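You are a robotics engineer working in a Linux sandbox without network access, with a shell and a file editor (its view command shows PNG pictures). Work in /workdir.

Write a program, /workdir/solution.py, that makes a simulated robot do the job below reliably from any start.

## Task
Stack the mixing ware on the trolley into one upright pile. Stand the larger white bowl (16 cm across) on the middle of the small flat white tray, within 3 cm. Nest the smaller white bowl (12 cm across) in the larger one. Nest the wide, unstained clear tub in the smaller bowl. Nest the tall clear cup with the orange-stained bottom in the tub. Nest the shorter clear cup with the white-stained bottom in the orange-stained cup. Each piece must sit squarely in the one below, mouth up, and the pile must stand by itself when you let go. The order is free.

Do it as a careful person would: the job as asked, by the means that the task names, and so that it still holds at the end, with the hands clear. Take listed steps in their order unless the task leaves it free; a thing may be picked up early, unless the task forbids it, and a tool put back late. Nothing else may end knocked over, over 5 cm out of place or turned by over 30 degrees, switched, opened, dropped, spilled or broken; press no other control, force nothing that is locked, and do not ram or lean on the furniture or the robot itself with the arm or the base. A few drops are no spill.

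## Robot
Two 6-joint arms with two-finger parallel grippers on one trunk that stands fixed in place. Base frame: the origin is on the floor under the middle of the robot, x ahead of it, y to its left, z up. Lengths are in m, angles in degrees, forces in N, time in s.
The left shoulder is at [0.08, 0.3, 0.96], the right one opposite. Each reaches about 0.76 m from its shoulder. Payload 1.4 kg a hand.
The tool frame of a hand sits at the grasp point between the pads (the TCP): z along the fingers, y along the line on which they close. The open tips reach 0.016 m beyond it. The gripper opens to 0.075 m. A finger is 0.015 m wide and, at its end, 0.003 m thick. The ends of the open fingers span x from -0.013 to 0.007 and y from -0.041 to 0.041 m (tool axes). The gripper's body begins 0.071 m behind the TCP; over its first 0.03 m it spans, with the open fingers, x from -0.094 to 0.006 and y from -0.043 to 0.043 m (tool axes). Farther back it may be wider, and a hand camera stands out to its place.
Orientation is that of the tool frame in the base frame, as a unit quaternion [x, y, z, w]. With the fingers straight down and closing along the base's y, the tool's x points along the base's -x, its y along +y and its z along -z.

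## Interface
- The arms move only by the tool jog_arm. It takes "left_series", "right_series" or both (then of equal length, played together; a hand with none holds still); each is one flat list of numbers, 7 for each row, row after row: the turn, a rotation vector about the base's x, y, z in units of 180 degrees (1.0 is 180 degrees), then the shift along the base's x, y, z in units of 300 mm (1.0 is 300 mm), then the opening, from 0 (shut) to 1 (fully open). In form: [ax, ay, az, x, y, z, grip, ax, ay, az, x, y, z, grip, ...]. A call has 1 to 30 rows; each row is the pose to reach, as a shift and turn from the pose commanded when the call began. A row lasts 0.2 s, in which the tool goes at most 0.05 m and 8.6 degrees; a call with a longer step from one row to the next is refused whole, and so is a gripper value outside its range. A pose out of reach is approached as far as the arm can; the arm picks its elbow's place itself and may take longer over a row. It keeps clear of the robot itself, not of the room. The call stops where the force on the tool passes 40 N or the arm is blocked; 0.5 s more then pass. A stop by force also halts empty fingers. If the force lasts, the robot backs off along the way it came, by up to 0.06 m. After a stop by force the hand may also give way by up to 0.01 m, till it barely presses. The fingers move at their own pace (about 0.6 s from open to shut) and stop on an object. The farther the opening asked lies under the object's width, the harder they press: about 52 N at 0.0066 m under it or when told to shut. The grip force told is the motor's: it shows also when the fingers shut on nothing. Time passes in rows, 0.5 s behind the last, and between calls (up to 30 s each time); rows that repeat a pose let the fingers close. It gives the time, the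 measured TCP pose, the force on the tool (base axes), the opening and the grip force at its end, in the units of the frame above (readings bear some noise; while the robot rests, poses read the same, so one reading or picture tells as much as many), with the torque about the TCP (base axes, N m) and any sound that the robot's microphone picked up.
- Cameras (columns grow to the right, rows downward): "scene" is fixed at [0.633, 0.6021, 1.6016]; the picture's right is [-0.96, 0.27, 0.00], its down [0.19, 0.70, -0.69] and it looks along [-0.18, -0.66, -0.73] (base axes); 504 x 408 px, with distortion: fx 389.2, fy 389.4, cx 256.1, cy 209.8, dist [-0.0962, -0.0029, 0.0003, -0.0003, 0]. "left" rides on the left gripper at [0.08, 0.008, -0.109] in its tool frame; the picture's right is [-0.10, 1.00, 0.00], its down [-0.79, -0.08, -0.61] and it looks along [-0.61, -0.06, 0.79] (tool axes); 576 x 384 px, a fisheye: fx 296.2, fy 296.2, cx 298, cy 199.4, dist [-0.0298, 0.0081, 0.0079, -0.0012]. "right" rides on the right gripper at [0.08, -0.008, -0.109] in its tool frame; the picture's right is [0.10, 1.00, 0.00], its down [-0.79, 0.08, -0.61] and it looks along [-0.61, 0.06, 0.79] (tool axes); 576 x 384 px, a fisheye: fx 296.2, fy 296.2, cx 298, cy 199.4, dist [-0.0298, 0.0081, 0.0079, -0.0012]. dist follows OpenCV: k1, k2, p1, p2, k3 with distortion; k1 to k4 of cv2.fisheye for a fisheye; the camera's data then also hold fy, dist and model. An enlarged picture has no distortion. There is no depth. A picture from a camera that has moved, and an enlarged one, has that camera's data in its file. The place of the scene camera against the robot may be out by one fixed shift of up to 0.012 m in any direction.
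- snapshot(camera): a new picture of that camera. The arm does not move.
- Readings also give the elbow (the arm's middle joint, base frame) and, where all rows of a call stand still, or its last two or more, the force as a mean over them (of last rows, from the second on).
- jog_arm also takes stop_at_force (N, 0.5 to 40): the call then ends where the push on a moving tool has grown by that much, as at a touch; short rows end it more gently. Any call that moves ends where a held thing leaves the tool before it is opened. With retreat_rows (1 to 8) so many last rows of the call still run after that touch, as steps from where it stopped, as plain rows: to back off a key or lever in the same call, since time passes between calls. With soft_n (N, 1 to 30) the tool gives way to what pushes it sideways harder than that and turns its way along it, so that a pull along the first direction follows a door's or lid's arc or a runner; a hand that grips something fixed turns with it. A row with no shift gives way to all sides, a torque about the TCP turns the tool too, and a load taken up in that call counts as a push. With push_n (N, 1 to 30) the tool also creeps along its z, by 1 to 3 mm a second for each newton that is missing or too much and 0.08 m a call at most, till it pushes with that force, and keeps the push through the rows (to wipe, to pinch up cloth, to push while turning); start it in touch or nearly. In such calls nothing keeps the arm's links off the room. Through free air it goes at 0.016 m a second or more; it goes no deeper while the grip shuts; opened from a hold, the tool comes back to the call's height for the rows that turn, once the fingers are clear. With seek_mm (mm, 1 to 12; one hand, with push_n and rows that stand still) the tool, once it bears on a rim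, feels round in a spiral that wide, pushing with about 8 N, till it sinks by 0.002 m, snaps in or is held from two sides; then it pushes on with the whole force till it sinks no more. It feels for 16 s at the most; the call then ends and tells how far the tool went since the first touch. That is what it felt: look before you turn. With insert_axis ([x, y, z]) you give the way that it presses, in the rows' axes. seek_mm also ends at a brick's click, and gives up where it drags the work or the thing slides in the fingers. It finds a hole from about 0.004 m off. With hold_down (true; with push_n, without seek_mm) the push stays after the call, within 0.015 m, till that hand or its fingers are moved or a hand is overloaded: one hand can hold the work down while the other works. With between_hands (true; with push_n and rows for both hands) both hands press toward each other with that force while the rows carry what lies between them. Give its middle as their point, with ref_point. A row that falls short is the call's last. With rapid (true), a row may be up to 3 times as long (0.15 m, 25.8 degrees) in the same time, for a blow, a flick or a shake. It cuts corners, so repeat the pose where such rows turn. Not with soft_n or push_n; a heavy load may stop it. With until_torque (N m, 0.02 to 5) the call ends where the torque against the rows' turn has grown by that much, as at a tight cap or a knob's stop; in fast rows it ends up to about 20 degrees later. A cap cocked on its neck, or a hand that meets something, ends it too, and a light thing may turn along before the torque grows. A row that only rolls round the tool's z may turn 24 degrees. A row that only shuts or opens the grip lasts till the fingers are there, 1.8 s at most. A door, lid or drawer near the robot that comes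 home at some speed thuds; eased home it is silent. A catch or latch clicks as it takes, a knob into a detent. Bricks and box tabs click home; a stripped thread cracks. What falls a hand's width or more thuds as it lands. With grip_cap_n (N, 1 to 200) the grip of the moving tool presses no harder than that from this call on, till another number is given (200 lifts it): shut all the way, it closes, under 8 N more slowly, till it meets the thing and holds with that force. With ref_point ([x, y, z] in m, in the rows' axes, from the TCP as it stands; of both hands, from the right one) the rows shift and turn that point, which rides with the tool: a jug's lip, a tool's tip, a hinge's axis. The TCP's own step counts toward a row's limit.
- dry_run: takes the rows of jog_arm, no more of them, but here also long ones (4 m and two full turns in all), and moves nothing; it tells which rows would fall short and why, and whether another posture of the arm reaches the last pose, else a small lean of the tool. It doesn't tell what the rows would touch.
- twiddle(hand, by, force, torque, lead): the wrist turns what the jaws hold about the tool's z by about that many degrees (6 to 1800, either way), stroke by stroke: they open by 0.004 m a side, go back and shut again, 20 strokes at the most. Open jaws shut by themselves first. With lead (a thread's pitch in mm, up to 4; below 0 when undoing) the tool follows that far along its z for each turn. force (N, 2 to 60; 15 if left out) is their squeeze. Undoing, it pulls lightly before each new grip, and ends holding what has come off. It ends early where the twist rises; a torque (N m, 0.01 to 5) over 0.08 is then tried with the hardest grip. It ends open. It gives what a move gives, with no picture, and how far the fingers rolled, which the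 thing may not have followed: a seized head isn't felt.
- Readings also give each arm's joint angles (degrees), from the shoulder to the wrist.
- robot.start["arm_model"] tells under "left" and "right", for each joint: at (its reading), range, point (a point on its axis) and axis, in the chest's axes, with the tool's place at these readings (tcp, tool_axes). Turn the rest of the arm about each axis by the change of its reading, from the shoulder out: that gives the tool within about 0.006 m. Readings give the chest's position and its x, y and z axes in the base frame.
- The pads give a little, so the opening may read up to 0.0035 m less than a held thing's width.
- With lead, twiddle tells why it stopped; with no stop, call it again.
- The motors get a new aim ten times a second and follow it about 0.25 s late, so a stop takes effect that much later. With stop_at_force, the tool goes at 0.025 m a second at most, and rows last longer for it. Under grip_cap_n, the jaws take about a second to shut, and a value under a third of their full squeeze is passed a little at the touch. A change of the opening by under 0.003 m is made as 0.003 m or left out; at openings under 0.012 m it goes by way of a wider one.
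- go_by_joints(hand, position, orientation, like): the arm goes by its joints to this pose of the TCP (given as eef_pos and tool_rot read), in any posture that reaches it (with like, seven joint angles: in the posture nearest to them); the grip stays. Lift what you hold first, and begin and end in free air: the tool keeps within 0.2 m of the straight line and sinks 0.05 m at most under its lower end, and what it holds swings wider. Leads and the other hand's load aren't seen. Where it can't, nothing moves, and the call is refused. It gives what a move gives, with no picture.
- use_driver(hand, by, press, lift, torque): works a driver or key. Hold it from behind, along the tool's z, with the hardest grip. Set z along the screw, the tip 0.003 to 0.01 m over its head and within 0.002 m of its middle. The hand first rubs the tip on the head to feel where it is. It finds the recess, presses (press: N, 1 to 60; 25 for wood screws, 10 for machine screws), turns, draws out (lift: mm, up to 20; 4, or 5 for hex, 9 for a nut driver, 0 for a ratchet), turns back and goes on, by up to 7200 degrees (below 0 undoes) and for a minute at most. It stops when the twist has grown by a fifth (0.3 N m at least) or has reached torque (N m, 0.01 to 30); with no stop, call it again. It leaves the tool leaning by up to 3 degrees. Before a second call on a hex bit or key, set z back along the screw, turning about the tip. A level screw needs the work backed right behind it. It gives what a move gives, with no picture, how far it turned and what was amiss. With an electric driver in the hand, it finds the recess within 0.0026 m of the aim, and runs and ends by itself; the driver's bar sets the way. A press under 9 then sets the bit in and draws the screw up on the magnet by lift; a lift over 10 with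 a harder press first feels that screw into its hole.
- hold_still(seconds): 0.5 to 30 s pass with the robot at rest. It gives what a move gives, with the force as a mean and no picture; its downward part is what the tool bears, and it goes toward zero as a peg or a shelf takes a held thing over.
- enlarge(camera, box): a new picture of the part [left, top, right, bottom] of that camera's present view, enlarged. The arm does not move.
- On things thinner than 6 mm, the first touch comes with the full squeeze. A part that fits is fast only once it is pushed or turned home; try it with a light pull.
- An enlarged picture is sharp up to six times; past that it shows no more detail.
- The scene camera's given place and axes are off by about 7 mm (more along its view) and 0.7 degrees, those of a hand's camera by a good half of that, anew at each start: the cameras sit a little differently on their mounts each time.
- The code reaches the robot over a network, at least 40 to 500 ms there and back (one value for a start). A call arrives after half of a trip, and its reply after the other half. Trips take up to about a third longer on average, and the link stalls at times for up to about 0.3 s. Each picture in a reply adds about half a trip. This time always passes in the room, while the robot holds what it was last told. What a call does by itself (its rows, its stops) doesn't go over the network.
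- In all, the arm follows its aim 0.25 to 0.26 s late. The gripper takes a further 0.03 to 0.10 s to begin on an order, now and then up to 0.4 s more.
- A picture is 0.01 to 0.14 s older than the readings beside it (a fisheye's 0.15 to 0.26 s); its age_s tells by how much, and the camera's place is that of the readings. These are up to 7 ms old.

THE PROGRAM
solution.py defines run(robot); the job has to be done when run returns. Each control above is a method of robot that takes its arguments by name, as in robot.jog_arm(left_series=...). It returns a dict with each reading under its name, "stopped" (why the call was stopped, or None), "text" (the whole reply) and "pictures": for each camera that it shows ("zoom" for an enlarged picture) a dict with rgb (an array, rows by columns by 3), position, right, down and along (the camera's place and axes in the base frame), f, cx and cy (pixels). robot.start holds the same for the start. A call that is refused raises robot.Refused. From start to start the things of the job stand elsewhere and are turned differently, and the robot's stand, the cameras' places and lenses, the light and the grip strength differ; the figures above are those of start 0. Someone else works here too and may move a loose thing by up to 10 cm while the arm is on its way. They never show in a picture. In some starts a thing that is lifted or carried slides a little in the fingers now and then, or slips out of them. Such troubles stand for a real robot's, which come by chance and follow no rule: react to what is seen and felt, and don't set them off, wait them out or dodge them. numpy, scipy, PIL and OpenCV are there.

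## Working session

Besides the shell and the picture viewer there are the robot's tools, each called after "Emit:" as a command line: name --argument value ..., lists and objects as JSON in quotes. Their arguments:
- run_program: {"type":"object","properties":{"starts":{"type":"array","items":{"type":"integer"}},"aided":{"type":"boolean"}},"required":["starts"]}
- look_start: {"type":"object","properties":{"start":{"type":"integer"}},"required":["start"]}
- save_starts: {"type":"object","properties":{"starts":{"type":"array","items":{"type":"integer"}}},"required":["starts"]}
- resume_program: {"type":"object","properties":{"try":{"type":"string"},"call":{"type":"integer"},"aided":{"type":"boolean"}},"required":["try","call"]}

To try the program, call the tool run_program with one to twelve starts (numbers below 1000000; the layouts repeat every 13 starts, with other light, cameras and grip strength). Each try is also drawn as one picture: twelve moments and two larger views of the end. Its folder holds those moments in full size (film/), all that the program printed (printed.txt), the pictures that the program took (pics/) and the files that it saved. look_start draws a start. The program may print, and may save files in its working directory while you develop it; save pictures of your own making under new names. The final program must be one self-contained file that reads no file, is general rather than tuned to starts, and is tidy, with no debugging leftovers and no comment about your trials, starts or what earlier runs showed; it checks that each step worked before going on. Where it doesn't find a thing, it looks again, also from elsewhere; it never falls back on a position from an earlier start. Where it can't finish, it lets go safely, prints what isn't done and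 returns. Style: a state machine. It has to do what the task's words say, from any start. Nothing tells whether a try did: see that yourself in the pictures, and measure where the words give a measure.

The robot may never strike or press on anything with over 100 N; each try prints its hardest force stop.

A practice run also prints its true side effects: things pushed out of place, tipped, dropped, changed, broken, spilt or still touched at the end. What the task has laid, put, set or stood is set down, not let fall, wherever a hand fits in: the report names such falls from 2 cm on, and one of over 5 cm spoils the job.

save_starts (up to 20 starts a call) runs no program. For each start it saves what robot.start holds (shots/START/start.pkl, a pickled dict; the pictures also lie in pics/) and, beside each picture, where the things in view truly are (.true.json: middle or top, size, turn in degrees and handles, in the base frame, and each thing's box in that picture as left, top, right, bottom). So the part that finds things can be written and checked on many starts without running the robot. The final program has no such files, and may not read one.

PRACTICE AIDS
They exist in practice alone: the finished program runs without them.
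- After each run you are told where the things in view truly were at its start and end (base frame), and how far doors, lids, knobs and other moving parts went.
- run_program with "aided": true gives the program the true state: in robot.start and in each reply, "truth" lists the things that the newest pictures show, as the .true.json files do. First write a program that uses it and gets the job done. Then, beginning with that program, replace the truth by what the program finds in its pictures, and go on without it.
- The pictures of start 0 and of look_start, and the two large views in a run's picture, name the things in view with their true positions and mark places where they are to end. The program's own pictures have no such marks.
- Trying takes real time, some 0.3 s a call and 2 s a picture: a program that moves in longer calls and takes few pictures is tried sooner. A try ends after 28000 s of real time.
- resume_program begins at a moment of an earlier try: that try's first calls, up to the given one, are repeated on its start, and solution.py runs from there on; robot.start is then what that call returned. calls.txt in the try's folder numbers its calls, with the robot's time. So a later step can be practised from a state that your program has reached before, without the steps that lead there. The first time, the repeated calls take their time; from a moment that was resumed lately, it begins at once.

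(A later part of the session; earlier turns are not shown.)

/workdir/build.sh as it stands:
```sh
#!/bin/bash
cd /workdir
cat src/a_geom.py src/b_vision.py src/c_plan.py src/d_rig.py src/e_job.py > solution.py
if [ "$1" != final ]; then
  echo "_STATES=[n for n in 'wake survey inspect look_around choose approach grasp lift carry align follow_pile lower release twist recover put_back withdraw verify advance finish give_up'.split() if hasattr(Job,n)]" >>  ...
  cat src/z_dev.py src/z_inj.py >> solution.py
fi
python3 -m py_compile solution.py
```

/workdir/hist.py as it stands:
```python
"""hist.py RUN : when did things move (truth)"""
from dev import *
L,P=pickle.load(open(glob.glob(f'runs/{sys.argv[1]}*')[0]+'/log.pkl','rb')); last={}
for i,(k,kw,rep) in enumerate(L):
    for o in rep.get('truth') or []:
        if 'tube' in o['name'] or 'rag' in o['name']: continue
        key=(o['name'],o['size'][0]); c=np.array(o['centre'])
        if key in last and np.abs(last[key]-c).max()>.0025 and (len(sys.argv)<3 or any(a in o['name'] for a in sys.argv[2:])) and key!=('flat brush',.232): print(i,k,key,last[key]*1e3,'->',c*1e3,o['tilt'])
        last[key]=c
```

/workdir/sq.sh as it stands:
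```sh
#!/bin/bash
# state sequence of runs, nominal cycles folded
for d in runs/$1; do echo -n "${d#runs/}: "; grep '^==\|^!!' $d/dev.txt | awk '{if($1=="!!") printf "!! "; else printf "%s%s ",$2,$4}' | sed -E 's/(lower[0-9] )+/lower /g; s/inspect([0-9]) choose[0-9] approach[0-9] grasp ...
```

Emit:
run_program --starts '[42,39,40,43,45,46,48,50]' --aided true

```text
start 42: the program ran to its end; ended at 246 s after 257 calls; force stops 0; side effects: none; picture: runs/025_start42/film.png
truly, at the start (base frame, m): mixing bowl middle [0.71, 0.0, 0.826], turned 90.0 degrees; mixing tray middle [0.416, -0.005, 0.806], turned 164.0 degrees; weighing dish middle [0.428, 0.178, 0.823], turned 100.0 degrees; clear tub middle [0.52, -0.18, 0.85], turned 90.0 degrees; mixing cup middle [0.66, -0.16, 0.87], turned 90.0 degrees; mixing cup middle [0.702, 0.236, 0.855], turned -94.0 degrees; flat brush middle [0.417, -0.376, 0.805], turned 94.0 degrees; flat brush middle [0.461, 0.336, 0.912], turned -96.0 degrees; paint tube middle [0.548, -0.284, 0.812], turned 173.0 degrees; flat brush middle [0.472, 0.338, 0.896], turned -95.0 degrees; paint tube middle [0.55, -0.364, 0.812], turned -171.0 degrees; round brush middle [0.482, 0.331, 0.906], turned -94.0 degrees; brush tin middle [0.484, 0.353, 0.862], turned 90.0 degrees; flat brush middle [0.493, 0.336, 0.898], turned -93.0 degrees; flat brush middle [0.504, 0.335, 0.905], turned -92.0 degrees; paint tube middle [0.582, -0.442, 0.812], turned -173.0 degrees
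truly, at the end (base frame, m): mixing bowl middle [0.418, -0.001, 0.838], turned 95.0 degrees; mixing tray middle [0.416, -0.005, 0.806], turned 164.0 degrees; weighing dish middle [0.418, -0.002, 0.839], turned 111.0 degrees; clear tub middle [0.417, -0.002, 0.889], turned 80.0 degrees; mixing cup middle [0.419, -0.002, 0.912], turned 73.0 degrees; mixing cup middle [0.419, -0.002, 0.917], turned -107.0 degrees; flat brush middle [0.461, 0.336, 0.912], turned -96.0 degrees; flat brush middle [0.472, 0.338, 0.896], turned -95.0 degrees; round brush middle [0.482, 0.331, 0.906], turned -94.0 degrees; flat brush middle [0.493, 0.336, 0.898], turned -93.0 degrees; flat brush middle [0.504, 0.335, 0.905], turned -92.0 degrees; brush tin middle [0.484, 0.353, 0.862], turned 90.0 degrees; flat brush middle [0.417, -0.376, 0.805], turned 94.0 degrees; paint tube middle [0.548, -0.284, 0.812], turned 173.0 degrees; paint tube middle [0.55, -0.364, 0.812], turned -171.0 degrees
SB carry 1 injected slip
SB grasp 2 the clear tub is not where it was
twist 4
Done: the pile stands 0.5 cm from the middle of the tray.

start 39: the program ran to its end; ended at 220 s after 242 calls; force stops 0; side effects: none; picture: runs/025_start39/film.png
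truly, at the start (base frame, m): mixing bowl middle [0.728, 0.017, 0.826], turned -8.0 degrees; mixing tray middle [0.458, 0.014, 0.806], turned -168.0 degrees; weighing dish middle [0.484, 0.186, 0.823], turned 174.0 degrees; clear tub middle [0.52, -0.18, 0.85], turned 90.0 degrees; mixing cup middle [0.66, -0.16, 0.87], turned 90.0 degrees; mixing cup middle [0.632, 0.289, 0.855], turned 163.0 degrees; flat brush middle [0.417, -0.376, 0.805], turned 94.0 degrees; flat brush middle [0.461, 0.336, 0.912], turned -96.0 degrees; paint tube middle [0.548, -0.284, 0.812], turned 173.0 degrees; paint tube middle [0.55, -0.364, 0.812], turned -171.0 degrees; round brush middle [0.482, 0.331, 0.906], turned -94.0 degrees; brush tin middle [0.484, 0.353, 0.862], turned 90.0 degrees; flat brush middle [0.493, 0.336, 0.898], turned -93.0 degrees; flat brush middle [0.504, 0.335, 0.905], turned -92.0 degrees; paint tube middle [0.582, -0.442, 0.812], turned -173.0 degrees; paint tube middle [0.604, -0.52, 0.812], turned 151.0 degrees
truly, at the end (base frame, m): mixing bowl middle [0.46, 0.026, 0.838], turned -4.0 degrees; mixing tray middle [0.458, 0.014, 0.806], turned -168.0 degrees; weighing dish middle [0.459, 0.027, 0.839], turned 120.0 degrees; clear tub middle [0.459, 0.027, 0.889], turned 157.0 degrees; mixing cup middle [0.459, 0.028, 0.912], turned 121.0 degrees; mixing cup middle [0.459, 0.028, 0.917], turned 121.0 degrees; flat brush middle [0.461, 0.336, 0.912], turned -96.0 degrees; flat brush middle [0.472, 0.338, 0.896], turned -95.0 degrees; round brush middle [0.482, 0.331, 0.906], turned -94.0 degrees; flat brush middle [0.493, 0.336, 0.898], turned -93.0 degrees; flat brush middle [0.504, 0.335, 0.905], turned -92.0 degrees; brush tin middle [0.484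, 0.353, 0.862], turned 90.0 degrees; flat brush middle [0.417, -0.376, 0.805], turned 94.0 degrees; paint tube middle [0.548, -0.284, 0.812], turned 173.0 degrees; paint tube middle [0.55, -0.364, 0.812], turned -171.0 degrees
SB carry 1 injected slip
Done: the pile stands 1.4 cm from the middle of the tray.

start 40: the program ran to its end; ended at 237 s after 265 calls; force stops 0; side effects: none; picture: runs/025_start40/film.png
truly, at the start (base frame, m): mixing bowl middle [0.67, 0.038, 0.826], turned 84.0 degrees; mixing tray middle [0.48, 0.0, 0.806], turned 90.0 degrees; weighing dish middle [0.47, 0.2, 0.823], turned 90.0 degrees; clear tub middle [0.47, -0.18, 0.85], turned 90.0 degrees; mixing cup middle [0.629, -0.13, 0.87], turned -31.0 degrees; mixing cup middle [0.685, 0.205, 0.855], turned -35.0 degrees; flat brush middle [0.367, -0.376, 0.805], turned 94.0 degrees; flat brush middle [0.411, 0.336, 0.912], turned -96.0 degrees; round brush middle [0.432, 0.331, 0.906], turned -94.0 degrees; flat brush middle [0.422, 0.338, 0.896], turned -95.0 degrees; paint tube middle [0.498, -0.284, 0.812], turned 173.0 degrees; flat brush middle [0.443, 0.336, 0.898], turned -93.0 degrees; flat brush middle [0.454, 0.335, 0.905], turned -92.0 degrees; paint tube middle [0.5, -0.364, 0.812], turned -171.0 degrees; brush tin middle [0.434, 0.353, 0.862], turned 90.0 degrees; paint tube middle [0.532, -0.442, 0.812], turned -173.0 degrees
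truly, at the end (base frame, m): mixing bowl middle [0.478, -0.004, 0.838], turned 83.0 degrees; mixing tray middle [0.48, 0.0, 0.806], turned 90.0 degrees; weighing dish middle [0.478, -0.005, 0.839], turned 36.0 degrees; clear tub middle [0.478, -0.005, 0.889], turned 110.0 degrees; mixing cup middle [0.479, -0.007, 0.912], turned -19.0 degrees; mixing cup middle [0.479, -0.007, 0.917], turned -55.0 degrees; flat brush middle [0.411, 0.336, 0.912], turned -96.0 degrees; round brush middle [0.432, 0.331, 0.906], turned -94.0 degrees; flat brush middle [0.422, 0.338, 0.896], turned -95.0 degrees; flat brush middle [0.443, 0.336, 0.898], turned -93.0 degrees; flat brush middle [0.454, 0.335, 0.905], turned -92.0 degrees; brush tin middle [0.434, 0.353, 0.862], turned 90.0 degrees; flat brush middle [0.367, -0.376, 0.805], turned 94.0 degrees; paint tube middle [0.498, -0.284, 0.812], turned 173.0 degrees; paint tube middle [0.5, -0.364, 0.812], turned -171.0 degrees; paint tube middle [0.532, -0.442, 0.812], turned -173.0 degrees
SB carry 1 injected slip
twist 4
Done: the pile stands 0.3 cm from the middle of the tray.

start 43: the program ran to its end; ended at 281 s after 284 calls; force stops 0; side effects: none; picture: runs/025_start43/film.png
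truly, at the start (base frame, m): mixing bowl middle [0.633, 0.056, 0.826], turned 162.0 degrees; mixing tray middle [0.36, 0.069, 0.806], turned -162.0 degrees; weighing dish middle [0.42, 0.25, 0.823], turned 90.0 degrees; clear tub middle [0.42, -0.13, 0.85], turned 90.0 degrees; mixing cup middle [0.56, -0.11, 0.87], turned 90.0 degrees; mixing cup middle [0.649, 0.309, 0.855], turned -129.0 degrees; paint tube middle [0.45, -0.314, 0.812], turned -171.0 degrees; paint tube middle [0.448, -0.234, 0.812], turned 173.0 degrees; flat brush middle [0.317, -0.326, 0.805], turned 94.0 degrees; flat brush middle [0.404, 0.385, 0.905], turned -92.0 degrees; flat brush middle [0.393, 0.386, 0.898], turned -93.0 degrees; paint tube middle [0.482, -0.392, 0.812], turned -173.0 degrees; round brush middle [0.382, 0.381, 0.906], turned -94.0 degrees; brush tin middle [0.384, 0.403, 0.862], turned 90.0 degrees; flat brush middle [0.361, 0.386, 0.912], turned -96.0 degrees; paint tube middle [0.504, -0.47, 0.812], turned 151.0 degrees
truly, at the end (base frame, m): mixing bowl middle [0.361, 0.066, 0.838], turned -178.0 degrees; mixing tray middle [0.36, 0.069, 0.806], turned -162.0 degrees; weighing dish middle [0.36, 0.067, 0.839], turned 66.0 degrees; clear tub middle [0.36, 0.068, 0.889], turned 90.0 degrees; mixing cup middle [0.362, 0.066, 0.912], turned 88.0 degrees; mixing cup middle [0.361, 0.066, 0.917], turned -128.0 degrees; flat brush middle [0.361, 0.386, 0.912], turned -96.0 degrees; round brush middle [0.382, 0.381, 0.906], turned -94.0 degrees; flat brush middle [0.372, 0.388, 0.896], turned -95.0 degrees; flat brush middle [0.404, 0.385, 0.905], turned -92.0 degrees; flat brush middle [0.393, 0.386, 0.898], turned -93.0 degrees; flat brush middle [0.317, -0.326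, 0.805], turned 94.0 degrees; brush tin middle [0.384, 0.403, 0.862], turned 90.0 degrees; paint tube middle [0.45, -0.314, 0.812], turned -171.0 degrees; paint tube middle [0.448, -0.234, 0.812], turned 173.0 degrees; paint tube middle [0.482, -0.392, 0.812], turned -173.0 degrees
SB carry 1 injected slip
SB approach 3 the orange-stained cup is not where it was
Done: the pile stands 0.3 cm from the middle of the tray.

start 45: the program ran to its end; ended at 276 s after 294 calls; force stops 0; side effects: none; picture: runs/025_start45/film.png
truly, at the start (base frame, m): mixing bowl middle [0.721, 0.092, 0.826], turned 124.0 degrees; mixing tray middle [0.463, 0.095, 0.806], turned -2.0 degrees; weighing dish middle [0.47, 0.25, 0.823], turned 90.0 degrees; clear tub middle [0.47, -0.13, 0.85], turned 90.0 degrees; mixing cup middle [0.61, -0.11, 0.87], turned 90.0 degrees; mixing cup middle [0.726, 0.266, 0.855], turned -168.0 degrees; flat brush middle [0.367, -0.326, 0.805], turned 94.0 degrees; paint tube middle [0.5, -0.314, 0.812], turned -171.0 degrees; flat brush middle [0.411, 0.386, 0.912], turned -96.0 degrees; paint tube middle [0.498, -0.234, 0.812], turned 173.0 degrees; flat brush middle [0.422, 0.388, 0.896], turned -95.0 degrees; round brush middle [0.432, 0.381, 0.906], turned -94.0 degrees; flat brush middle [0.443, 0.386, 0.898], turned -93.0 degrees; brush tin middle [0.434, 0.403, 0.862], turned 90.0 degrees; flat brush middle [0.454, 0.385, 0.905], turned -92.0 degrees; paint tube middle [0.532, -0.392, 0.812], turned -173.0 degrees
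truly, at the end (base frame, m): mixing bowl middle [0.462, 0.098, 0.838], turned 145.0 degrees; mixing tray middle [0.463, 0.095, 0.806], turned -2.0 degrees; weighing dish middle [0.462, 0.097, 0.839], turned 81.0 degrees; clear tub middle [0.462, 0.097, 0.889], turned 89.0 degrees; mixing cup middle [0.462, 0.097, 0.912], turned 127.0 degrees; mixing cup middle [0.462, 0.097, 0.917], turned -161.0 degrees; flat brush middle [0.411, 0.386, 0.912], turned -96.0 degrees; round brush middle [0.432, 0.381, 0.906], turned -94.0 degrees; flat brush middle [0.422, 0.388, 0.896], turned -95.0 degrees; flat brush middle [0.443, 0.386, 0.898], turned -93.0 degrees; flat brush middle [0.454, 0.385, 0.905], turned -92.0 degrees; flat brush middle [0.367, -0.326, 0.805], turned 94.0 degrees; brush tin middle [0.434, 0.403, 0.862], turned 90.0 degrees; paint tube middle [0.5, -0.314, 0.812], turned -171.0 degrees; paint tube middle [0.498, -0.234, 0.812], turned 173.0 degrees; paint tube middle [0.532, -0.392, 0.812], turned -173.0 degrees
SB carry 1 injected slip
Done: the pile stands 0.4 cm from the middle of the tray.

start 46: the program ran to its end; ended at 300 s after 307 calls; force stops 0; side effects: none; picture: runs/025_start46/film.png
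truly, at the start (base frame, m): mixing bowl middle [0.734, 0.033, 0.826], turned -85.0 degrees; mixing tray middle [0.494, 0.016, 0.806], turned -163.0 degrees; weighing dish middle [0.52, 0.2, 0.823], turned 90.0 degrees; clear tub middle [0.52, -0.18, 0.85], turned 90.0 degrees; mixing cup middle [0.66, -0.16, 0.87], turned 90.0 degrees; mixing cup middle [0.705, 0.218, 0.855], turned -113.0 degrees; flat brush middle [0.417, -0.376, 0.805], turned 94.0 degrees; flat brush middle [0.461, 0.336, 0.912], turned -96.0 degrees; paint tube middle [0.548, -0.284, 0.812], turned 173.0 degrees; flat brush middle [0.472, 0.338, 0.896], turned -95.0 degrees; paint tube middle [0.55, -0.364, 0.812], turned -171.0 degrees; round brush middle [0.482, 0.331, 0.906], turned -94.0 degrees; brush tin middle [0.484, 0.353, 0.862], turned 90.0 degrees; flat brush middle [0.493, 0.336, 0.898], turned -93.0 degrees; flat brush middle [0.504, 0.335, 0.905], turned -92.0 degrees; paint tube middle [0.582, -0.442, 0.812], turned -173.0 degrees
truly, at the end (base frame, m): mixing bowl middle [0.489, 0.016, 0.838], turned -86.0 degrees; mixing tray middle [0.494, 0.016, 0.806], turned -163.0 degrees; weighing dish middle [0.489, 0.014, 0.839], turned 95.0 degrees; clear tub middle [0.489, 0.014, 0.889], turned 121.0 degrees; mixing cup middle [0.491, 0.017, 0.912], turned 132.0 degrees; mixing cup middle [0.491, 0.017, 0.917], turned -120.0 degrees; flat brush middle [0.461, 0.336, 0.912], turned -96.0 degrees; flat brush middle [0.472, 0.338, 0.896], turned -95.0 degrees; round brush middle [0.482, 0.331, 0.906], turned -94.0 degrees; flat brush middle [0.493, 0.336, 0.898], turned -93.0 degrees; flat brush middle [0.504, 0.335, 0.905], turned -92.0 degrees; flat brush middle [0.417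, -0.376, 0.805], turned 94.0 degrees; brush tin middle [0.484, 0.353, 0.862], turned 90.0 degrees; paint tube middle [0.548, -0.284, 0.812], turned 173.0 degrees; paint tube middle [0.55, -0.364, 0.812], turned -171.0 degrees
SB carry 1 injected slip
twist 4
Done: the pile stands 0.5 cm from the middle of the tray.

start 48: the program ran to its end; ended at 236 s after 252 calls; force stops 0; side effects: none; picture: runs/025_start48/film.png
truly, at the start (base frame, m): mixing bowl middle [0.684, 0.07, 0.826], turned -86.0 degrees; mixing tray middle [0.444, 0.074, 0.806], turned -92.0 degrees; weighing dish middle [0.47, 0.25, 0.823], turned 90.0 degrees; clear tub middle [0.47, -0.13, 0.85], turned 90.0 degrees; mixing cup middle [0.614, -0.077, 0.87], turned 88.0 degrees; mixing cup middle [0.637, 0.26, 0.855], turned -59.0 degrees; flat brush middle [0.367, -0.326, 0.805], turned 94.0 degrees; paint tube middle [0.5, -0.314, 0.812], turned -171.0 degrees; flat brush middle [0.412, 0.387, 0.91], turned -94.0 degrees; paint tube middle [0.498, -0.234, 0.812], turned 173.0 degrees; flat brush middle [0.423, 0.388, 0.896], turned -95.0 degrees; round brush middle [0.433, 0.381, 0.906], turned -94.0 degrees; flat brush middle [0.444, 0.386, 0.898], turned -93.0 degrees; brush tin middle [0.434, 0.403, 0.862], turned 91.0 degrees; flat brush middle [0.455, 0.385, 0.905], turned -91.0 degrees; paint tube middle [0.532, -0.392, 0.812], turned -173.0 degrees
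truly, at the end (base frame, m): mixing bowl middle [0.443, 0.077, 0.838], turned -85.0 degrees; mixing tray middle [0.444, 0.074, 0.806], turned -92.0 degrees; weighing dish middle [0.445, 0.075, 0.839], turned 40.0 degrees; clear tub middle [0.445, 0.075, 0.889], turned 91.0 degrees; mixing cup middle [0.446, 0.074, 0.912], turned 105.0 degrees; mixing cup middle [0.445, 0.074, 0.917], turned -75.0 degrees; flat brush middle [0.412, 0.387, 0.91], turned -94.0 degrees; round brush middle [0.433, 0.381, 0.906], turned -94.0 degrees; flat brush middle [0.423, 0.388, 0.896], turned -95.0 degrees; flat brush middle [0.444, 0.386, 0.898], turned -93.0 degrees; flat brush middle [0.455, 0.385, 0.905], turned -91.0 degrees; flat brush middle [0.367, -0.326, 0.805], turned 94.0 degrees; brush tin middle [0.434, 0.403, 0.862], turned 91.0 degrees; paint tube middle [0.5, -0.314, 0.812], turned -171.0 degrees; paint tube middle [0.498, -0.234, 0.812], turned 173.0 degrees; paint tube middle [0.532, -0.392, 0.812], turned -173.0 degrees
SB carry 1 injected slip
Done: the pile stands 0.4 cm from the middle of the tray.

start 50: the program ran to its end; ended at 208 s after 228 calls; force stops 0; side effects: none; picture: runs/025_start50/film.png
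truly, at the start (base frame, m): mixing bowl middle [0.714, 0.017, 0.826], turned 95.0 degrees; mixing tray middle [0.486, 0.008, 0.806], turned 23.0 degrees; weighing dish middle [0.536, 0.194, 0.823], turned -90.0 degrees; clear tub middle [0.52, -0.18, 0.85], turned 90.0 degrees; mixing cup middle [0.66, -0.16, 0.87], turned 90.0 degrees; mixing cup middle [0.725, 0.188, 0.855], turned -110.0 degrees; flat brush middle [0.417, -0.376, 0.805], turned 94.0 degrees; flat brush middle [0.461, 0.336, 0.912], turned -96.0 degrees; paint tube middle [0.548, -0.284, 0.812], turned 173.0 degrees; flat brush middle [0.472, 0.338, 0.896], turned -95.0 degrees; paint tube middle [0.55, -0.364, 0.812], turned -171.0 degrees; round brush middle [0.482, 0.331, 0.906], turned -94.0 degrees; brush tin middle [0.484, 0.353, 0.862], turned 90.0 degrees; flat brush middle [0.493, 0.336, 0.898], turned -93.0 degrees; flat brush middle [0.504, 0.335, 0.905], turned -92.0 degrees; paint tube middle [0.582, -0.442, 0.812], turned -173.0 degrees
truly, at the end (base frame, m): mixing bowl middle [0.487, 0.006, 0.838], turned 105.0 degrees; mixing tray middle [0.486, 0.008, 0.806], turned 23.0 degrees; weighing dish middle [0.485, 0.01, 0.839], turned -95.0 degrees; clear tub middle [0.485, 0.01, 0.889], turned 120.0 degrees; mixing cup middle [0.487, 0.01, 0.912], turned 108.0 degrees; mixing cup middle [0.487, 0.01, 0.917], turned -108.0 degrees; flat brush middle [0.461, 0.336, 0.912], turned -96.0 degrees; flat brush middle [0.472, 0.338, 0.896], turned -95.0 degrees; round brush middle [0.482, 0.331, 0.906], turned -94.0 degrees; flat brush middle [0.493, 0.336, 0.898], turned -93.0 degrees; flat brush middle [0.504, 0.335, 0.905], turned -92.0 degrees; brush tin middle [0.484, 0.353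, 0.862], turned 90.0 degrees; flat brush middle [0.417, -0.376, 0.805], turned 94.0 degrees; paint tube middle [0.548, -0.284, 0.812], turned 173.0 degrees; paint tube middle [0.55, -0.364, 0.812], turned -171.0 degrees
SB carry 1 injected slip
Done: the pile stands 0.2 cm from the middle of the tray.
```

```bash
cd /workdir; ./sq.sh '025*' | cut -c1-420; for d in runs/025_*; do echo -n "$d: "; awk '/INJECT/{f=1} f' $d/dev.txt | grep -m1 -E '^ +dish \[' | sed -E 's/ +/ /g' | cut -c1-120; done; ls runs | tail -3; md5sum solution.py solution_v2.py
```

```text
025_start39:  . inspect1 choose1 approach1 grasp1 lift1 carry1 !! recover1 withdraw1 verify1 . . . . finish5 
025_start40:  . inspect1 choose1 approach1 grasp1 lift1 carry1 !! recover1 withdraw1 verify1 . . . inspect4 choose4 approach4 grasp4 lift4 carry4 align4 lower release4 twist4 lower release4 withdraw4 verify4 advance4 finish5 
025_start42:  . inspect1 choose1 approach1 grasp1 lift1 carry1 !! recover1 withdraw1 verify1 . inspect2 choose2 approach2 grasp2 !! recover2 withdraw2 . . inspect4 choose4 approach4 grasp4 lift4 carry4 align4 lower release4 twist4 lower release4 withdraw4 verify4 advance4 finish5 
025_start43:  . inspect1 choose1 approach1 grasp1 lift1 carry1 !! recover1 withdraw1 verify1 inspect1 . . . inspect3 choose3 approach3 !! recover3 withdraw3 . . finish5 
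025_start45:  . inspect1 choose1 approach1 grasp1 lift1 carry1 !! recover1 withdraw1 verify1 inspect1 . . . . . finish5 
025_start46:  . inspect1 choose1 approach1 grasp1 lift1 carry1 !! recover1 withdraw1 verify1 inspect1 . . . . inspect4 choose4 approach4 grasp4 lift4 carry4 align4 lower release4 twist4 lower release4 withdraw4 verify4 advance4 finish5 
025_start48:  . inspect1 choose1 approach1 grasp1 lift1 carry1 !! recover1 withdraw1 verify1 . . . . finish5 
025_start50:  . inspect1 choose1 approach1 grasp1 lift1 carry1 !! recover1 withdraw1 verify1 . . . . finish5 
runs/025_start39:  dish [467.2 40.9 839.9] lean 0.2 (true [465. 31. 839.] tilt 0 err [2.2 9.9 0.9])
runs/025_start40:  dish [453.2 110.5 838.6] lean 18.9 (true [449. 118. 830.] tilt 18 err [ 4.2 -7.5 8.6])
runs/025_start42:  dish [416. 14.8 839.8] lean 0.3 (true [418. 7. 839.] tilt 0 err [-2. 7.8 0.8])
runs/025_start43:  dish [353.1 187.5 822.5] lean 0.0 (true [350. 183. 823.] tilt 0 err [ 3.1 4.5 -0.5])
runs/025_start45:  dish [456.3 168.5 829.4] lean 18.3 (true [461. 183. 830.] tilt 18 err [ -4.7 -14.5 -0.6])
runs/025_start46:  dish [476. 131.8 822.5] lean 0.0 (true [473. 132. 823.] tilt 0 err [ 3. -0.2 -0.5])
runs/025_start48:  dish [440.2 97. 839.9] lean 0.3 (true [442. 87. 839.] tilt 0 err [-1.8 10. 0.9])
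runs/025_start50:  dish [490.5 2.9 838.7] lean 0.2 (true [491. 15. 839.] tilt 0 err [ -0.5 -12.1 -0.3])
025_start46
025_start48
025_start50
7bb2a7c6cc3394892f5593294c84157a  solution.py
28a6c3ec444790bb31cc81237d7793ef  solution_v2.py
```

```bash
cd /workdir && python3 mkinj.py '42:0,carry,0.85;2,lower,0.5' '39:2,carry,0.9' '40:1,carry,0.69;3,lower,0.5' '43:3,carry,0.97' '45:1,carry,0.66;4,lower,0.5' '46:2,carry,0.78' '48:4,carry,0.4' '50:3,carry,0.4' && ./build.sh
```

```text
(no output)
```

Emit:
run_program --starts '[42,39,40,43,45,46,48,50]' --aided true

```text
start 42: the program ran to its end; ended at 288 s after 294 calls; force stops 0; side effects: none; picture: runs/026_start42/film.png
truly, at the start (base frame, m): mixing bowl middle [0.71, 0.0, 0.826], turned 90.0 degrees; mixing tray middle [0.416, -0.005, 0.806], turned 164.0 degrees; weighing dish middle [0.428, 0.178, 0.823], turned 100.0 degrees; clear tub middle [0.52, -0.18, 0.85], turned 90.0 degrees; mixing cup middle [0.66, -0.16, 0.87], turned 90.0 degrees; mixing cup middle [0.702, 0.236, 0.855], turned -94.0 degrees; flat brush middle [0.417, -0.376, 0.805], turned 94.0 degrees; flat brush middle [0.461, 0.336, 0.912], turned -96.0 degrees; paint tube middle [0.548, -0.284, 0.812], turned 173.0 degrees; flat brush middle [0.472, 0.338, 0.896], turned -95.0 degrees; paint tube middle [0.55, -0.364, 0.812], turned -171.0 degrees; round brush middle [0.482, 0.331, 0.906], turned -94.0 degrees; brush tin middle [0.484, 0.353, 0.862], turned 90.0 degrees; flat brush middle [0.493, 0.336, 0.898], turned -93.0 degrees; flat brush middle [0.504, 0.335, 0.905], turned -92.0 degrees; paint tube middle [0.582, -0.442, 0.812], turned -173.0 degrees
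truly, at the end (base frame, m): mixing bowl middle [0.417, -0.004, 0.838], turned 92.0 degrees; mixing tray middle [0.416, -0.005, 0.806], turned 164.0 degrees; weighing dish middle [0.416, -0.004, 0.839], turned 103.0 degrees; clear tub middle [0.416, -0.004, 0.889], turned 102.0 degrees; mixing cup middle [0.418, -0.005, 0.912], turned 83.0 degrees; mixing cup middle [0.418, -0.005, 0.917], turned -97.0 degrees; flat brush middle [0.461, 0.336, 0.912], turned -96.0 degrees; flat brush middle [0.472, 0.338, 0.896], turned -95.0 degrees; round brush middle [0.482, 0.331, 0.906], turned -94.0 degrees; flat brush middle [0.493, 0.336, 0.898], turned -93.0 degrees; flat brush middle [0.504, 0.335, 0.905], turned -92.0 degrees; brush tin middle [0.484, 0.353, 0.862], turned 90.0 degrees; flat brush middle [0.417, -0.376, 0.805], turned 94.0 degrees; paint tube middle [0.548, -0.284, 0.812], turned 173.0 degrees; paint tube middle [0.55, -0.364, 0.812], turned -171.0 degrees
SB carry 0 injected slip
SB approach 2 the clear tub is not where it was
SB lower 2 injected slip
Done: the pile stands 0.1 cm from the middle of the tray.

start 39: the program ran to its end; ended at 572 s after 602 calls; force stops 0; side effects: none; picture: runs/026_start39/film.png
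truly, at the start (base frame, m): mixing bowl middle [0.728, 0.017, 0.826], turned -8.0 degrees; mixing tray middle [0.458, 0.014, 0.806], turned -168.0 degrees; weighing dish middle [0.484, 0.186, 0.823], turned 174.0 degrees; clear tub middle [0.52, -0.18, 0.85], turned 90.0 degrees; mixing cup middle [0.66, -0.16, 0.87], turned 90.0 degrees; mixing cup middle [0.632, 0.289, 0.855], turned 163.0 degrees; flat brush middle [0.417, -0.376, 0.805], turned 94.0 degrees; flat brush middle [0.461, 0.336, 0.912], turned -96.0 degrees; paint tube middle [0.548, -0.284, 0.812], turned 173.0 degrees; paint tube middle [0.55, -0.364, 0.812], turned -171.0 degrees; round brush middle [0.482, 0.331, 0.906], turned -94.0 degrees; brush tin middle [0.484, 0.353, 0.862], turned 90.0 degrees; flat brush middle [0.493, 0.336, 0.898], turned -93.0 degrees; flat brush middle [0.504, 0.335, 0.905], turned -92.0 degrees; paint tube middle [0.582, -0.442, 0.812], turned -173.0 degrees; paint tube middle [0.604, -0.52, 0.812], turned 151.0 degrees
truly, at the end (base frame, m): mixing bowl middle [0.458, 0.01, 0.838], turned -7.0 degrees; mixing tray middle [0.458, 0.014, 0.806], turned -168.0 degrees; weighing dish middle [0.459, 0.01, 0.839], turned 134.0 degrees; clear tub middle [0.457, 0.018, 0.891], turned 110.0 degrees; mixing cup middle [0.66, -0.16, 0.87], turned 90.0 degrees; mixing cup middle [0.632, 0.289, 0.855], turned 163.0 degrees; flat brush middle [0.461, 0.336, 0.912], turned -96.0 degrees; flat brush middle [0.472, 0.338, 0.896], turned -95.0 degrees; round brush middle [0.482, 0.331, 0.906], turned -94.0 degrees; flat brush middle [0.493, 0.336, 0.898], turned -93.0 degrees; flat brush middle [0.504, 0.335, 0.905], turned -92.0 degrees; flat brush middle [0.417, -0.376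, 0.805], turned 94.0 degrees; brush tin middle [0.484, 0.353, 0.862], turned 90.0 degrees; paint tube middle [0.548, -0.284, 0.812], turned 173.0 degrees; paint tube middle [0.55, -0.364, 0.812], turned -171.0 degrees
SB approach 1 the smaller bowl is not where it was
SB carry 2 injected slip
SB choose 2 no hand can take the clear tub
SB choose 2 no hand can take the clear tub
SB choose 2 no hand can take the clear tub
SB choose 2 no hand can take the clear tub
SB choose 2 no hand can take the clear tub
SB choose 2 no hand can take the clear tub
Stopped: no hand can take the clear tub.
Not done: the clear tub does not sit in its place on the smaller bowl.
Not done: the orange-stained cup does not sit in its place on the clear tub.
Not done: the white-stained cup does not sit in its place on the orange-stained cup.

start 40: the program ran to its end; ended at 1115 s after 1653 calls; force stops 0; side effects: weigh dish tipped; picture: runs/026_start40/film.png
truly, at the start (base frame, m): mixing bowl middle [0.67, 0.038, 0.826], turned 84.0 degrees; mixing tray middle [0.48, 0.0, 0.806], turned 90.0 degrees; weighing dish middle [0.47, 0.2, 0.823], turned 90.0 degrees; clear tub middle [0.47, -0.18, 0.85], turned 90.0 degrees; mixing cup middle [0.629, -0.13, 0.87], turned -31.0 degrees; mixing cup middle [0.685, 0.205, 0.855], turned -35.0 degrees; flat brush middle [0.367, -0.376, 0.805], turned 94.0 degrees; flat brush middle [0.411, 0.336, 0.912], turned -96.0 degrees; round brush middle [0.432, 0.331, 0.906], turned -94.0 degrees; flat brush middle [0.422, 0.338, 0.896], turned -95.0 degrees; paint tube middle [0.498, -0.284, 0.812], turned 173.0 degrees; flat brush middle [0.443, 0.336, 0.898], turned -93.0 degrees; flat brush middle [0.454, 0.335,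 0.905], turned -92.0 degrees; paint tube middle [0.5, -0.364, 0.812], turned -171.0 degrees; brush tin middle [0.434, 0.353, 0.862], turned 90.0 degrees; paint tube middle [0.532, -0.442, 0.812], turned -173.0 degrees
truly, at the end (base frame, m): mixing tray middle [0.48, 0.0, 0.806], turned 90.0 degrees; weighing dish middle [0.297, 0.459, 0.049], turned 8.0 degrees; clear tub middle [0.47, -0.18, 0.85], turned 90.0 degrees; mixing cup middle [0.629, -0.13, 0.87], turned -31.0 degrees; mixing cup middle [0.685, 0.205, 0.855], turned -35.0 degrees; flat brush middle [0.411, 0.336, 0.911], turned -96.0 degrees; round brush middle [0.432, 0.331, 0.905], turned -94.0 degrees; flat brush middle [0.422, 0.339, 0.896], turned -95.0 degrees; flat brush middle [0.443, 0.337, 0.898], turned -93.0 degrees; flat brush middle [0.454, 0.336, 0.905], turned -92.0 degrees; brush tin middle [0.434, 0.353, 0.862], turned 90.0 degrees; flat brush middle [0.367, -0.376, 0.805], turned 94.0 degrees; paint tube middle [0.498, -0.284, 0.812], turned 173.0 degrees; paint tube middle [0.5, -0.364, 0.812], turned -171.0 degrees; paint tube middle [0.532, -0.442, 0.812], turned -173.0 degrees
SB carry 1 injected slip
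SB grasp 1 the fingers do not get over the rim of the smaller bowl
follow_pile 1
SB grasp 1 the smaller bowl is not where it was
SB approach 1 the smaller bowl is not where it was
SB approach 1 the smaller bowl is not where it was
SB approach 1 the smaller bowl is not where it was
Stopped: the smaller bowl is not where it was.
Not done: the smaller bowl does not sit in its place on the larger bowl.
Not done: the clear tub does not sit in its place on the smaller bowl.
Not done: the orange-stained cup does not sit in its place on the clear tub.
Not done: the white-stained cup does not sit in its place on the orange-stained cup.

start 43: the program ran to its end; ended at 197 s after 190 calls; force stops 0; side effects: none; picture: runs/026_start43/film.png
truly, at the start (base frame, m): mixing bowl middle [0.633, 0.056, 0.826], turned 162.0 degrees; mixing tray middle [0.36, 0.069, 0.806], turned -162.0 degrees; weighing dish middle [0.42, 0.25, 0.823], turned 90.0 degrees; clear tub middle [0.42, -0.13, 0.85], turned 90.0 degrees; mixing cup middle [0.56, -0.11, 0.87], turned 90.0 degrees; mixing cup middle [0.649, 0.309, 0.855], turned -129.0 degrees; paint tube middle [0.45, -0.314, 0.812], turned -171.0 degrees; paint tube middle [0.448, -0.234, 0.812], turned 173.0 degrees; flat brush middle [0.317, -0.326, 0.805], turned 94.0 degrees; flat brush middle [0.404, 0.385, 0.905], turned -92.0 degrees; flat brush middle [0.393, 0.386, 0.898], turned -93.0 degrees; paint tube middle [0.482, -0.392, 0.812], turned -173.0 degrees; round brush middle [0.382, 0.381, 0.906], turned -94.0 degrees; brush tin middle [0.384, 0.403, 0.862], turned 90.0 degrees; flat brush middle [0.361, 0.386, 0.912], turned -96.0 degrees; paint tube middle [0.504, -0.47, 0.812], turned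 151.0 degrees
truly, at the end (base frame, m): mixing bowl middle [0.361, 0.068, 0.838], turned 161.0 degrees; mixing tray middle [0.36, 0.069, 0.806], turned -162.0 degrees; weighing dish middle [0.362, 0.067, 0.839], turned 73.0 degrees; clear tub middle [0.361, 0.066, 0.889], turned 111.0 degrees; mixing cup middle [0.359, 0.059, 0.912], turned 131.0 degrees; mixing cup middle [0.359, 0.059, 0.917], turned -121.0 degrees; flat brush middle [0.361, 0.386, 0.912], turned -96.0 degrees; round brush middle [0.382, 0.381, 0.906], turned -94.0 degrees; flat brush middle [0.372, 0.388, 0.896], turned -95.0 degrees; flat brush middle [0.404, 0.385, 0.905], turned -92.0 degrees; flat brush middle [0.393, 0.386, 0.898], turned -93.0 degrees; flat brush middle [0.317, -0.326, 0.805], turned 94.0 degrees; brush tin middle [0.384, 0.403, 0.862], turned 90.0 degrees; paint tube middle [0.45, -0.314, 0.812], turned -171.0 degrees; paint tube middle [0.448, -0.234, 0.812], turned 173.0 degrees; paint tube middle [0.482, -0.392, 0.812], turned -173.0 degrees
SB carry 3 injected slip
Done: the pile stands 0.2 cm from the middle of the tray.

start 45: the program ran to its end; ended at 230 s after 231 calls; force stops 0; side effects: none; picture: runs/026_start45/film.png
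truly, at the start (base frame, m): mixing bowl middle [0.721, 0.092, 0.826], turned 124.0 degrees; mixing tray middle [0.463, 0.095, 0.806], turned -2.0 degrees; weighing dish middle [0.47, 0.25, 0.823], turned 90.0 degrees; clear tub middle [0.47, -0.13, 0.85], turned 90.0 degrees; mixing cup middle [0.61, -0.11, 0.87], turned 90.0 degrees; mixing cup middle [0.726, 0.266, 0.855], turned -168.0 degrees; flat brush middle [0.367, -0.326, 0.805], turned 94.0 degrees; paint tube middle [0.5, -0.314, 0.812], turned -171.0 degrees; flat brush middle [0.411, 0.386, 0.912], turned -96.0 degrees; paint tube middle [0.498, -0.234, 0.812], turned 173.0 degrees; flat brush middle [0.422, 0.388, 0.896], turned -95.0 degrees; round brush middle [0.432, 0.381, 0.906], turned -94.0 degrees; flat brush middle [0.443, 0.386, 0.898], turned -93.0 degrees; brush tin middle [0.434, 0.403, 0.862], turned 90.0 degrees; flat brush middle [0.454, 0.385, 0.905], turned -92.0 degrees; paint tube middle [0.532, -0.392, 0.812], turned -173.0 degrees
truly, at the end (base frame, m): mixing bowl middle [0.464, 0.093, 0.838], turned 128.0 degrees; mixing tray middle [0.463, 0.095, 0.806], turned -2.0 degrees; weighing dish middle [0.465, 0.094, 0.839], turned 85.0 degrees; clear tub middle [0.464, 0.094, 0.889], turned 90.0 degrees; mixing cup middle [0.465, 0.095, 0.912], turned 129.0 degrees; mixing cup middle [0.465, 0.095, 0.917], turned -159.0 degrees; flat brush middle [0.411, 0.386, 0.912], turned -96.0 degrees; round brush middle [0.432, 0.381, 0.906], turned -94.0 degrees; flat brush middle [0.422, 0.388, 0.896], turned -95.0 degrees; flat brush middle [0.443, 0.386, 0.898], turned -93.0 degrees; flat brush middle [0.454, 0.385, 0.905], turned -92.0 degrees; flat brush middle [0.367, -0.326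, 0.805], turned 94.0 degrees; brush tin middle [0.434, 0.403, 0.862], turned 90.0 degrees; paint tube middle [0.5, -0.314, 0.812], turned -171.0 degrees; paint tube middle [0.498, -0.234, 0.812], turned 173.0 degrees; paint tube middle [0.532, -0.392, 0.812], turned -173.0 degrees
SB carry 1 injected slip
SB lower 4 injected slip
Done: the pile stands 0.2 cm from the middle of the tray.

start 46: the program ran to its end; ended at 614 s after 566 calls; force stops 0; side effects: none; picture: runs/026_start46/film.png
truly, at the start (base frame, m): mixing bowl middle [0.734, 0.033, 0.826], turned -85.0 degrees; mixing tray middle [0.494, 0.016, 0.806], turned -163.0 degrees; weighing dish middle [0.52, 0.2, 0.823], turned 90.0 degrees; clear tub middle [0.52, -0.18, 0.85], turned 90.0 degrees; mixing cup middle [0.66, -0.16, 0.87], turned 90.0 degrees; mixing cup middle [0.705, 0.218, 0.855], turned -113.0 degrees; flat brush middle [0.417, -0.376, 0.805], turned 94.0 degrees; flat brush middle [0.461, 0.336, 0.912], turned -96.0 degrees; paint tube middle [0.548, -0.284, 0.812], turned 173.0 degrees; flat brush middle [0.472, 0.338, 0.896], turned -95.0 degrees; paint tube middle [0.55, -0.364, 0.812], turned -171.0 degrees; round brush middle [0.482, 0.331, 0.906], turned -94.0 degrees; brush tin middle [0.484, 0.353, 0.862], turned 90.0 degrees; flat brush middle [0.493, 0.336, 0.898], turned -93.0 degrees; flat brush middle [0.504, 0.335, 0.905], turned -92.0 degrees; paint tube middle [0.582, -0.442, 0.812], turned -173.0 degrees
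truly, at the end (base frame, m): mixing bowl middle [0.494, 0.016, 0.838], turned -85.0 degrees; mixing tray middle [0.494, 0.016, 0.806], turned -163.0 degrees; weighing dish middle [0.494, 0.018, 0.839], turned 84.0 degrees; clear tub middle [0.497, 0.027, 0.893], turned 125.0 degrees; mixing cup middle [0.66, -0.16, 0.87], turned 90.0 degrees; mixing cup middle [0.705, 0.218, 0.855], turned -113.0 degrees; flat brush middle [0.461, 0.336, 0.912], turned -96.0 degrees; flat brush middle [0.472, 0.338, 0.896], turned -95.0 degrees; round brush middle [0.482, 0.331, 0.906], turned -94.0 degrees; flat brush middle [0.493, 0.336, 0.898], turned -93.0 degrees; flat brush middle [0.504, 0.335, 0.905], turned -92.0 degrees; flat brush middle [0.417, -0.376, 0.805], turned 94.0 degrees; brush tin middle [0.484, 0.353, 0.862], turned 90.0 degrees; paint tube middle [0.548, -0.284, 0.812], turned 173.0 degrees; paint tube middle [0.55, -0.364, 0.812], turned -171.0 degrees
SB carry 2 injected slip
SB choose 2 no hand can take the clear tub
SB choose 2 no hand can take the clear tub
SB choose 2 no hand can take the clear tub
SB choose 2 no hand can take the clear tub
SB choose 2 no hand can take the clear tub
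SB choose 2 no hand can take the clear tub
Stopped: no hand can take the clear tub.
Not done: the clear tub does not sit in its place on the smaller bowl.
Not done: the orange-stained cup does not sit in its place on the clear tub.
Not done: the white-stained cup does not sit in its place on the orange-stained cup.

start 48: the program ran to its end; ended at 254 s after 256 calls; force stops 0; side effects: none; picture: runs/026_start48/film.png
truly, at the start (base frame, m): mixing bowl middle [0.684, 0.07, 0.826], turned -86.0 degrees; mixing tray middle [0.444, 0.074, 0.806], turned -92.0 degrees; weighing dish middle [0.47, 0.25, 0.823], turned 90.0 degrees; clear tub middle [0.47, -0.13, 0.85], turned 90.0 degrees; mixing cup middle [0.614, -0.077, 0.87], turned 88.0 degrees; mixing cup middle [0.637, 0.26, 0.855], turned -59.0 degrees; flat brush middle [0.367, -0.326, 0.805], turned 94.0 degrees; paint tube middle [0.5, -0.314, 0.812], turned -171.0 degrees; flat brush middle [0.412, 0.387, 0.91], turned -94.0 degrees; paint tube middle [0.498, -0.234, 0.812], turned 173.0 degrees; flat brush middle [0.423, 0.388, 0.896], turned -95.0 degrees; round brush middle [0.433, 0.381, 0.906], turned -94.0 degrees; flat brush middle [0.444, 0.386, 0.898], turned -93.0 degrees; brush tin middle [0.434, 0.403, 0.862], turned 91.0 degrees; flat brush middle [0.455, 0.385, 0.905], turned -91.0 degrees; paint tube middle [0.532, -0.392, 0.812], turned -173.0 degrees
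truly, at the end (base frame, m): mixing bowl middle [0.442, 0.073, 0.838], turned -88.0 degrees; mixing tray middle [0.444, 0.074, 0.806], turned -92.0 degrees; weighing dish middle [0.443, 0.073, 0.839], turned 74.0 degrees; clear tub middle [0.443, 0.073, 0.889], turned 91.0 degrees; mixing cup middle [0.447, 0.074, 0.913], turned 109.0 degrees; mixing cup middle [0.447, 0.074, 0.917], turned 37.0 degrees; flat brush middle [0.412, 0.387, 0.91], turned -94.0 degrees; round brush middle [0.433, 0.381, 0.906], turned -94.0 degrees; flat brush middle [0.423, 0.388, 0.896], turned -95.0 degrees; flat brush middle [0.444, 0.386, 0.898], turned -93.0 degrees; flat brush middle [0.455, 0.385, 0.905], turned -91.0 degrees; flat brush middle [0.367, -0.326, 0.805], turned 94.0 degrees; brush tin middle [0.434, 0.403, 0.862], turned 91.0 degrees; paint tube middle [0.5, -0.314, 0.812], turned -171.0 degrees; paint tube middle [0.498, -0.234, 0.812], turned 173.0 degrees; paint tube middle [0.532, -0.392, 0.812], turned -173.0 degrees
SB carry 4 injected slip
twist 4
Done: the pile stands 0.3 cm from the middle of the tray.

start 50: the program ran to its end; ended at 239 s after 252 calls; force stops 0; side effects: none; picture: runs/026_start50/film.png
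truly, at the start (base frame, m): mixing bowl middle [0.714, 0.017, 0.826], turned 95.0 degrees; mixing tray middle [0.486, 0.008, 0.806], turned 23.0 degrees; weighing dish middle [0.536, 0.194, 0.823], turned -90.0 degrees; clear tub middle [0.52, -0.18, 0.85], turned 90.0 degrees; mixing cup middle [0.66, -0.16, 0.87], turned 90.0 degrees; mixing cup middle [0.725, 0.188, 0.855], turned -110.0 degrees; flat brush middle [0.417, -0.376, 0.805], turned 94.0 degrees; flat brush middle [0.461, 0.336, 0.912], turned -96.0 degrees; paint tube middle [0.548, -0.284, 0.812], turned 173.0 degrees; flat brush middle [0.472, 0.338, 0.896], turned -95.0 degrees; paint tube middle [0.55, -0.364, 0.812], turned -171.0 degrees; round brush middle [0.482, 0.331, 0.906], turned -94.0 degrees; brush tin middle [0.484, 0.353, 0.862], turned 90.0 degrees; flat brush middle [0.493, 0.336, 0.898], turned -93.0 degrees; flat brush middle [0.504, 0.335, 0.905], turned -92.0 degrees; paint tube middle [0.582, -0.442, 0.812], turned -173.0 degrees
truly, at the end (base frame, m): mixing bowl middle [0.483, 0.007, 0.838], turned 105.0 degrees; mixing tray middle [0.486, 0.008, 0.806], turned 23.0 degrees; weighing dish middle [0.483, 0.007, 0.839], turned -88.0 degrees; clear tub middle [0.483, 0.007, 0.889], turned 57.0 degrees; mixing cup middle [0.485, 0.009, 0.912], turned 86.0 degrees; mixing cup middle [0.485, 0.009, 0.917], turned -94.0 degrees; flat brush middle [0.461, 0.336, 0.912], turned -96.0 degrees; flat brush middle [0.472, 0.338, 0.896], turned -95.0 degrees; round brush middle [0.482, 0.331, 0.906], turned -94.0 degrees; flat brush middle [0.493, 0.336, 0.898], turned -93.0 degrees; flat brush middle [0.504, 0.335, 0.905], turned -92.0 degrees; brush tin middle [0.484, 0.353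, 0.862], turned 90.0 degrees; flat brush middle [0.417, -0.376, 0.805], turned 94.0 degrees; paint tube middle [0.548, -0.284, 0.812], turned 173.0 degrees; paint tube middle [0.55, -0.364, 0.812], turned -171.0 degrees
SB approach 2 the clear tub is not where it was
SB carry 3 injected slip
Done: the pile stands 0.2 cm from the middle of the tray.
```

```bash
cd /workdir && cp solution_v2.py solution.py; ./sq.sh '026_start40' | cut -c1-900; python3 hist.py 026_start40 bowl dish 2>&1 | cut -c1-200 | head -50
```

```text
026_start40:  . inspect1 choose1 approach1 grasp1 lift1 carry1 !! recover1 withdraw1 verify1 inspect1 choose1 approach1 grasp1 !! recover1 withdraw1 inspect1 choose1 approach1 grasp1 lift1 carry1 align1 follow_pile1 put_back1 withdraw1 verify1 inspect1 choose1 approach1 grasp1 lift1 put_back1 withdraw1 verify1 inspect1 choose1 approach1 grasp1 lift1 put_back1 withdraw1 verify1 inspect1 choose1 approach1 grasp1 lift1 put_back1 wit
29 jog_arm ('mixing bowl', 0.16) [670.  38. 826.] -> [667.  43. 826.] 1
30 jog_arm ('mixing bowl', 0.16) [667.  43. 826.] -> [657.  46. 833.] 3
31 jog_arm ('mixing bowl', 0.16) [657.  46. 833.] -> [669.  42. 860.] 1
34 jog_arm ('mixing bowl', 0.16) [669.  42. 860.] -> [474.   4. 848.] 2
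38 jog_arm ('mixing bowl', 0.16) [474.   4. 848.] -> [479.   0. 852.] 0
42 jog_arm ('mixing bowl', 0.16) [479.   0. 852.] -> [483.  -2. 850.] 2
43 jog_arm ('mixing bowl', 0.16) [483.  -2. 850.] -> [480.  -1. 840.] 0
61 jog_arm ('weighing dish', 0.12) [472. 200. 824.] -> [455. 202. 831.] 7
62 jog_arm ('weighing dish', 0.12) [455. 202. 831.] -> [470. 199. 850.] 4
65 jog_arm ('weighing dish', 0.12) [470. 199. 850.] -> [478.  54. 935.] 1
66 jog_arm ('mixing bowl', 0.16) [480.  -1. 838.] -> [476.   4. 838.] 0
66 jog_arm ('weighing dish', 0.12) [478.  54. 935.] -> [476.  12. 839.] 0
82 jog_arm ('mixing bowl', 0.16) [476.   4. 838.] -> [477.   0. 838.] 0
82 jog_arm ('weighing dish', 0.12) [476.  12. 839.] -> [477.   8. 839.] 0
84 jog_arm ('mixing bowl', 0.16) [477.   0. 838.] -> [474.  -4. 840.] 3
84 jog_arm ('weighing dish', 0.12) [477.   8. 839.] -> [475.   5. 841.] 3
109 jog_arm ('mixing bowl', 0.16) [473.  -7. 838.] -> [476. -13. 844.] 7
109 jog_arm ('weighing dish', 0.12) [474.   4. 839.] -> [476.  -2. 851.] 3
110 jog_arm ('mixing bowl', 0.16) [476. -13. 844.] -> [469.  -4. 900.] 12
110 jog_arm ('weighing dish', 0.12) [476.  -2. 851.] -> [469.   7. 908.] 8
113 jog_arm ('mixing bowl', 0.16) [469.  -4. 900.] -> [469. -20. 885.] 6
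113 jog_arm ('weighing dish', 0.12) [469.   7. 908.] -> [468.  -9. 892.] 4
129 jog_arm ('mixing bowl', 0.16) [469. -20. 885.] -> [469. -20. 900.] 6
129 jog_arm ('weighing dish', 0.12) [468.  -9. 892.] -> [468.  -9. 906.] 4
130 jog_arm ('mixing bowl', 0.16) [469. -20. 900.] -> [477. 191. 833.] 8
130 jog_arm ('weighing dish', 0.12) [468.  -9. 906.] -> [467. 197. 840.] 4
132 jog_arm ('mixing bowl', 0.16) [477. 191. 833.] -> [492. 196. 828.] 2
132 jog_arm ('weighing dish', 0.12) [467. 197. 840.] -> [481. 202. 834.] 3
137 jog_arm ('mixing bowl', 0.16) [487. 196. 828.] -> [482. 197. 826.] 0
137 jog_arm ('weighing dish', 0.12) [476. 201. 834.] -> [471. 202. 828.] 1
138 jog_arm ('mixing bowl', 0.16) [482. 197. 826.] -> [461. 197. 826.] 0
138 jog_arm ('weighing dish', 0.12) [471. 202. 828.] -> [450. 200. 827.] 0
139 jog_arm ('mixing bowl', 0.16) [461. 197. 826.] -> [457. 196. 826.] 0
139 jog_arm ('weighing dish', 0.12) [450. 200. 827.] -> [446. 198. 827.] 0
199 jog_arm ('mixing bowl', 0.16) [457. 196. 826.] -> [465. 199. 831.] 5
199 jog_arm ('weighing dish', 0.12) [446. 198. 827.] -> [453. 201. 839.] 1
200 jog_arm ('mixing bowl', 0.16) [465. 199. 831.] -> [455. 192. 835.] 10
200 jog_arm ('weighing dish', 0.12) [453. 201. 839.] -> [444. 194. 845.] 5
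201 jog_arm ('mixing bowl', 0.16) [455. 192. 835.] -> [456. 194. 843.] 11
201 jog_arm ('weighing dish', 0.12) [444. 194. 845.] -> [445. 197. 853.] 6
205 jog_arm ('mixing bowl', 0.16) [456. 194. 843.] -> [453. 192. 832.] 6
205 jog_arm ('weighing dish', 0.12) [445. 197. 853.] -> [442. 195. 841.] 2
207 jog_arm ('mixing bowl', 0.16) [453. 192. 832.] -> [461. 198. 829.] 4
207 jog_arm ('weighing dish', 0.12) [442. 195. 841.] -> [449. 201. 838.] 2
212 jog_arm ('mixing bowl', 0.16) [462. 199. 826.] -> [454. 203. 826.] 0
212 jog_arm ('weighing dish', 0.12) [450. 202. 834.] -> [443. 205. 828.] 3
213 jog_arm ('mixing bowl', 0.16) [454. 203. 826.] -> [440. 200. 826.] 0
213 jog_arm ('weighing dish', 0.12) [443. 205. 828.] -> [428. 202. 827.] 0
214 jog_arm ('mixing bowl', 0.16) [440. 200. 826.] -> [436. 199. 826.] 0
214 jog_arm ('weighing dish', 0.12) [428. 202. 827.] -> [425. 199. 827.] 0
```

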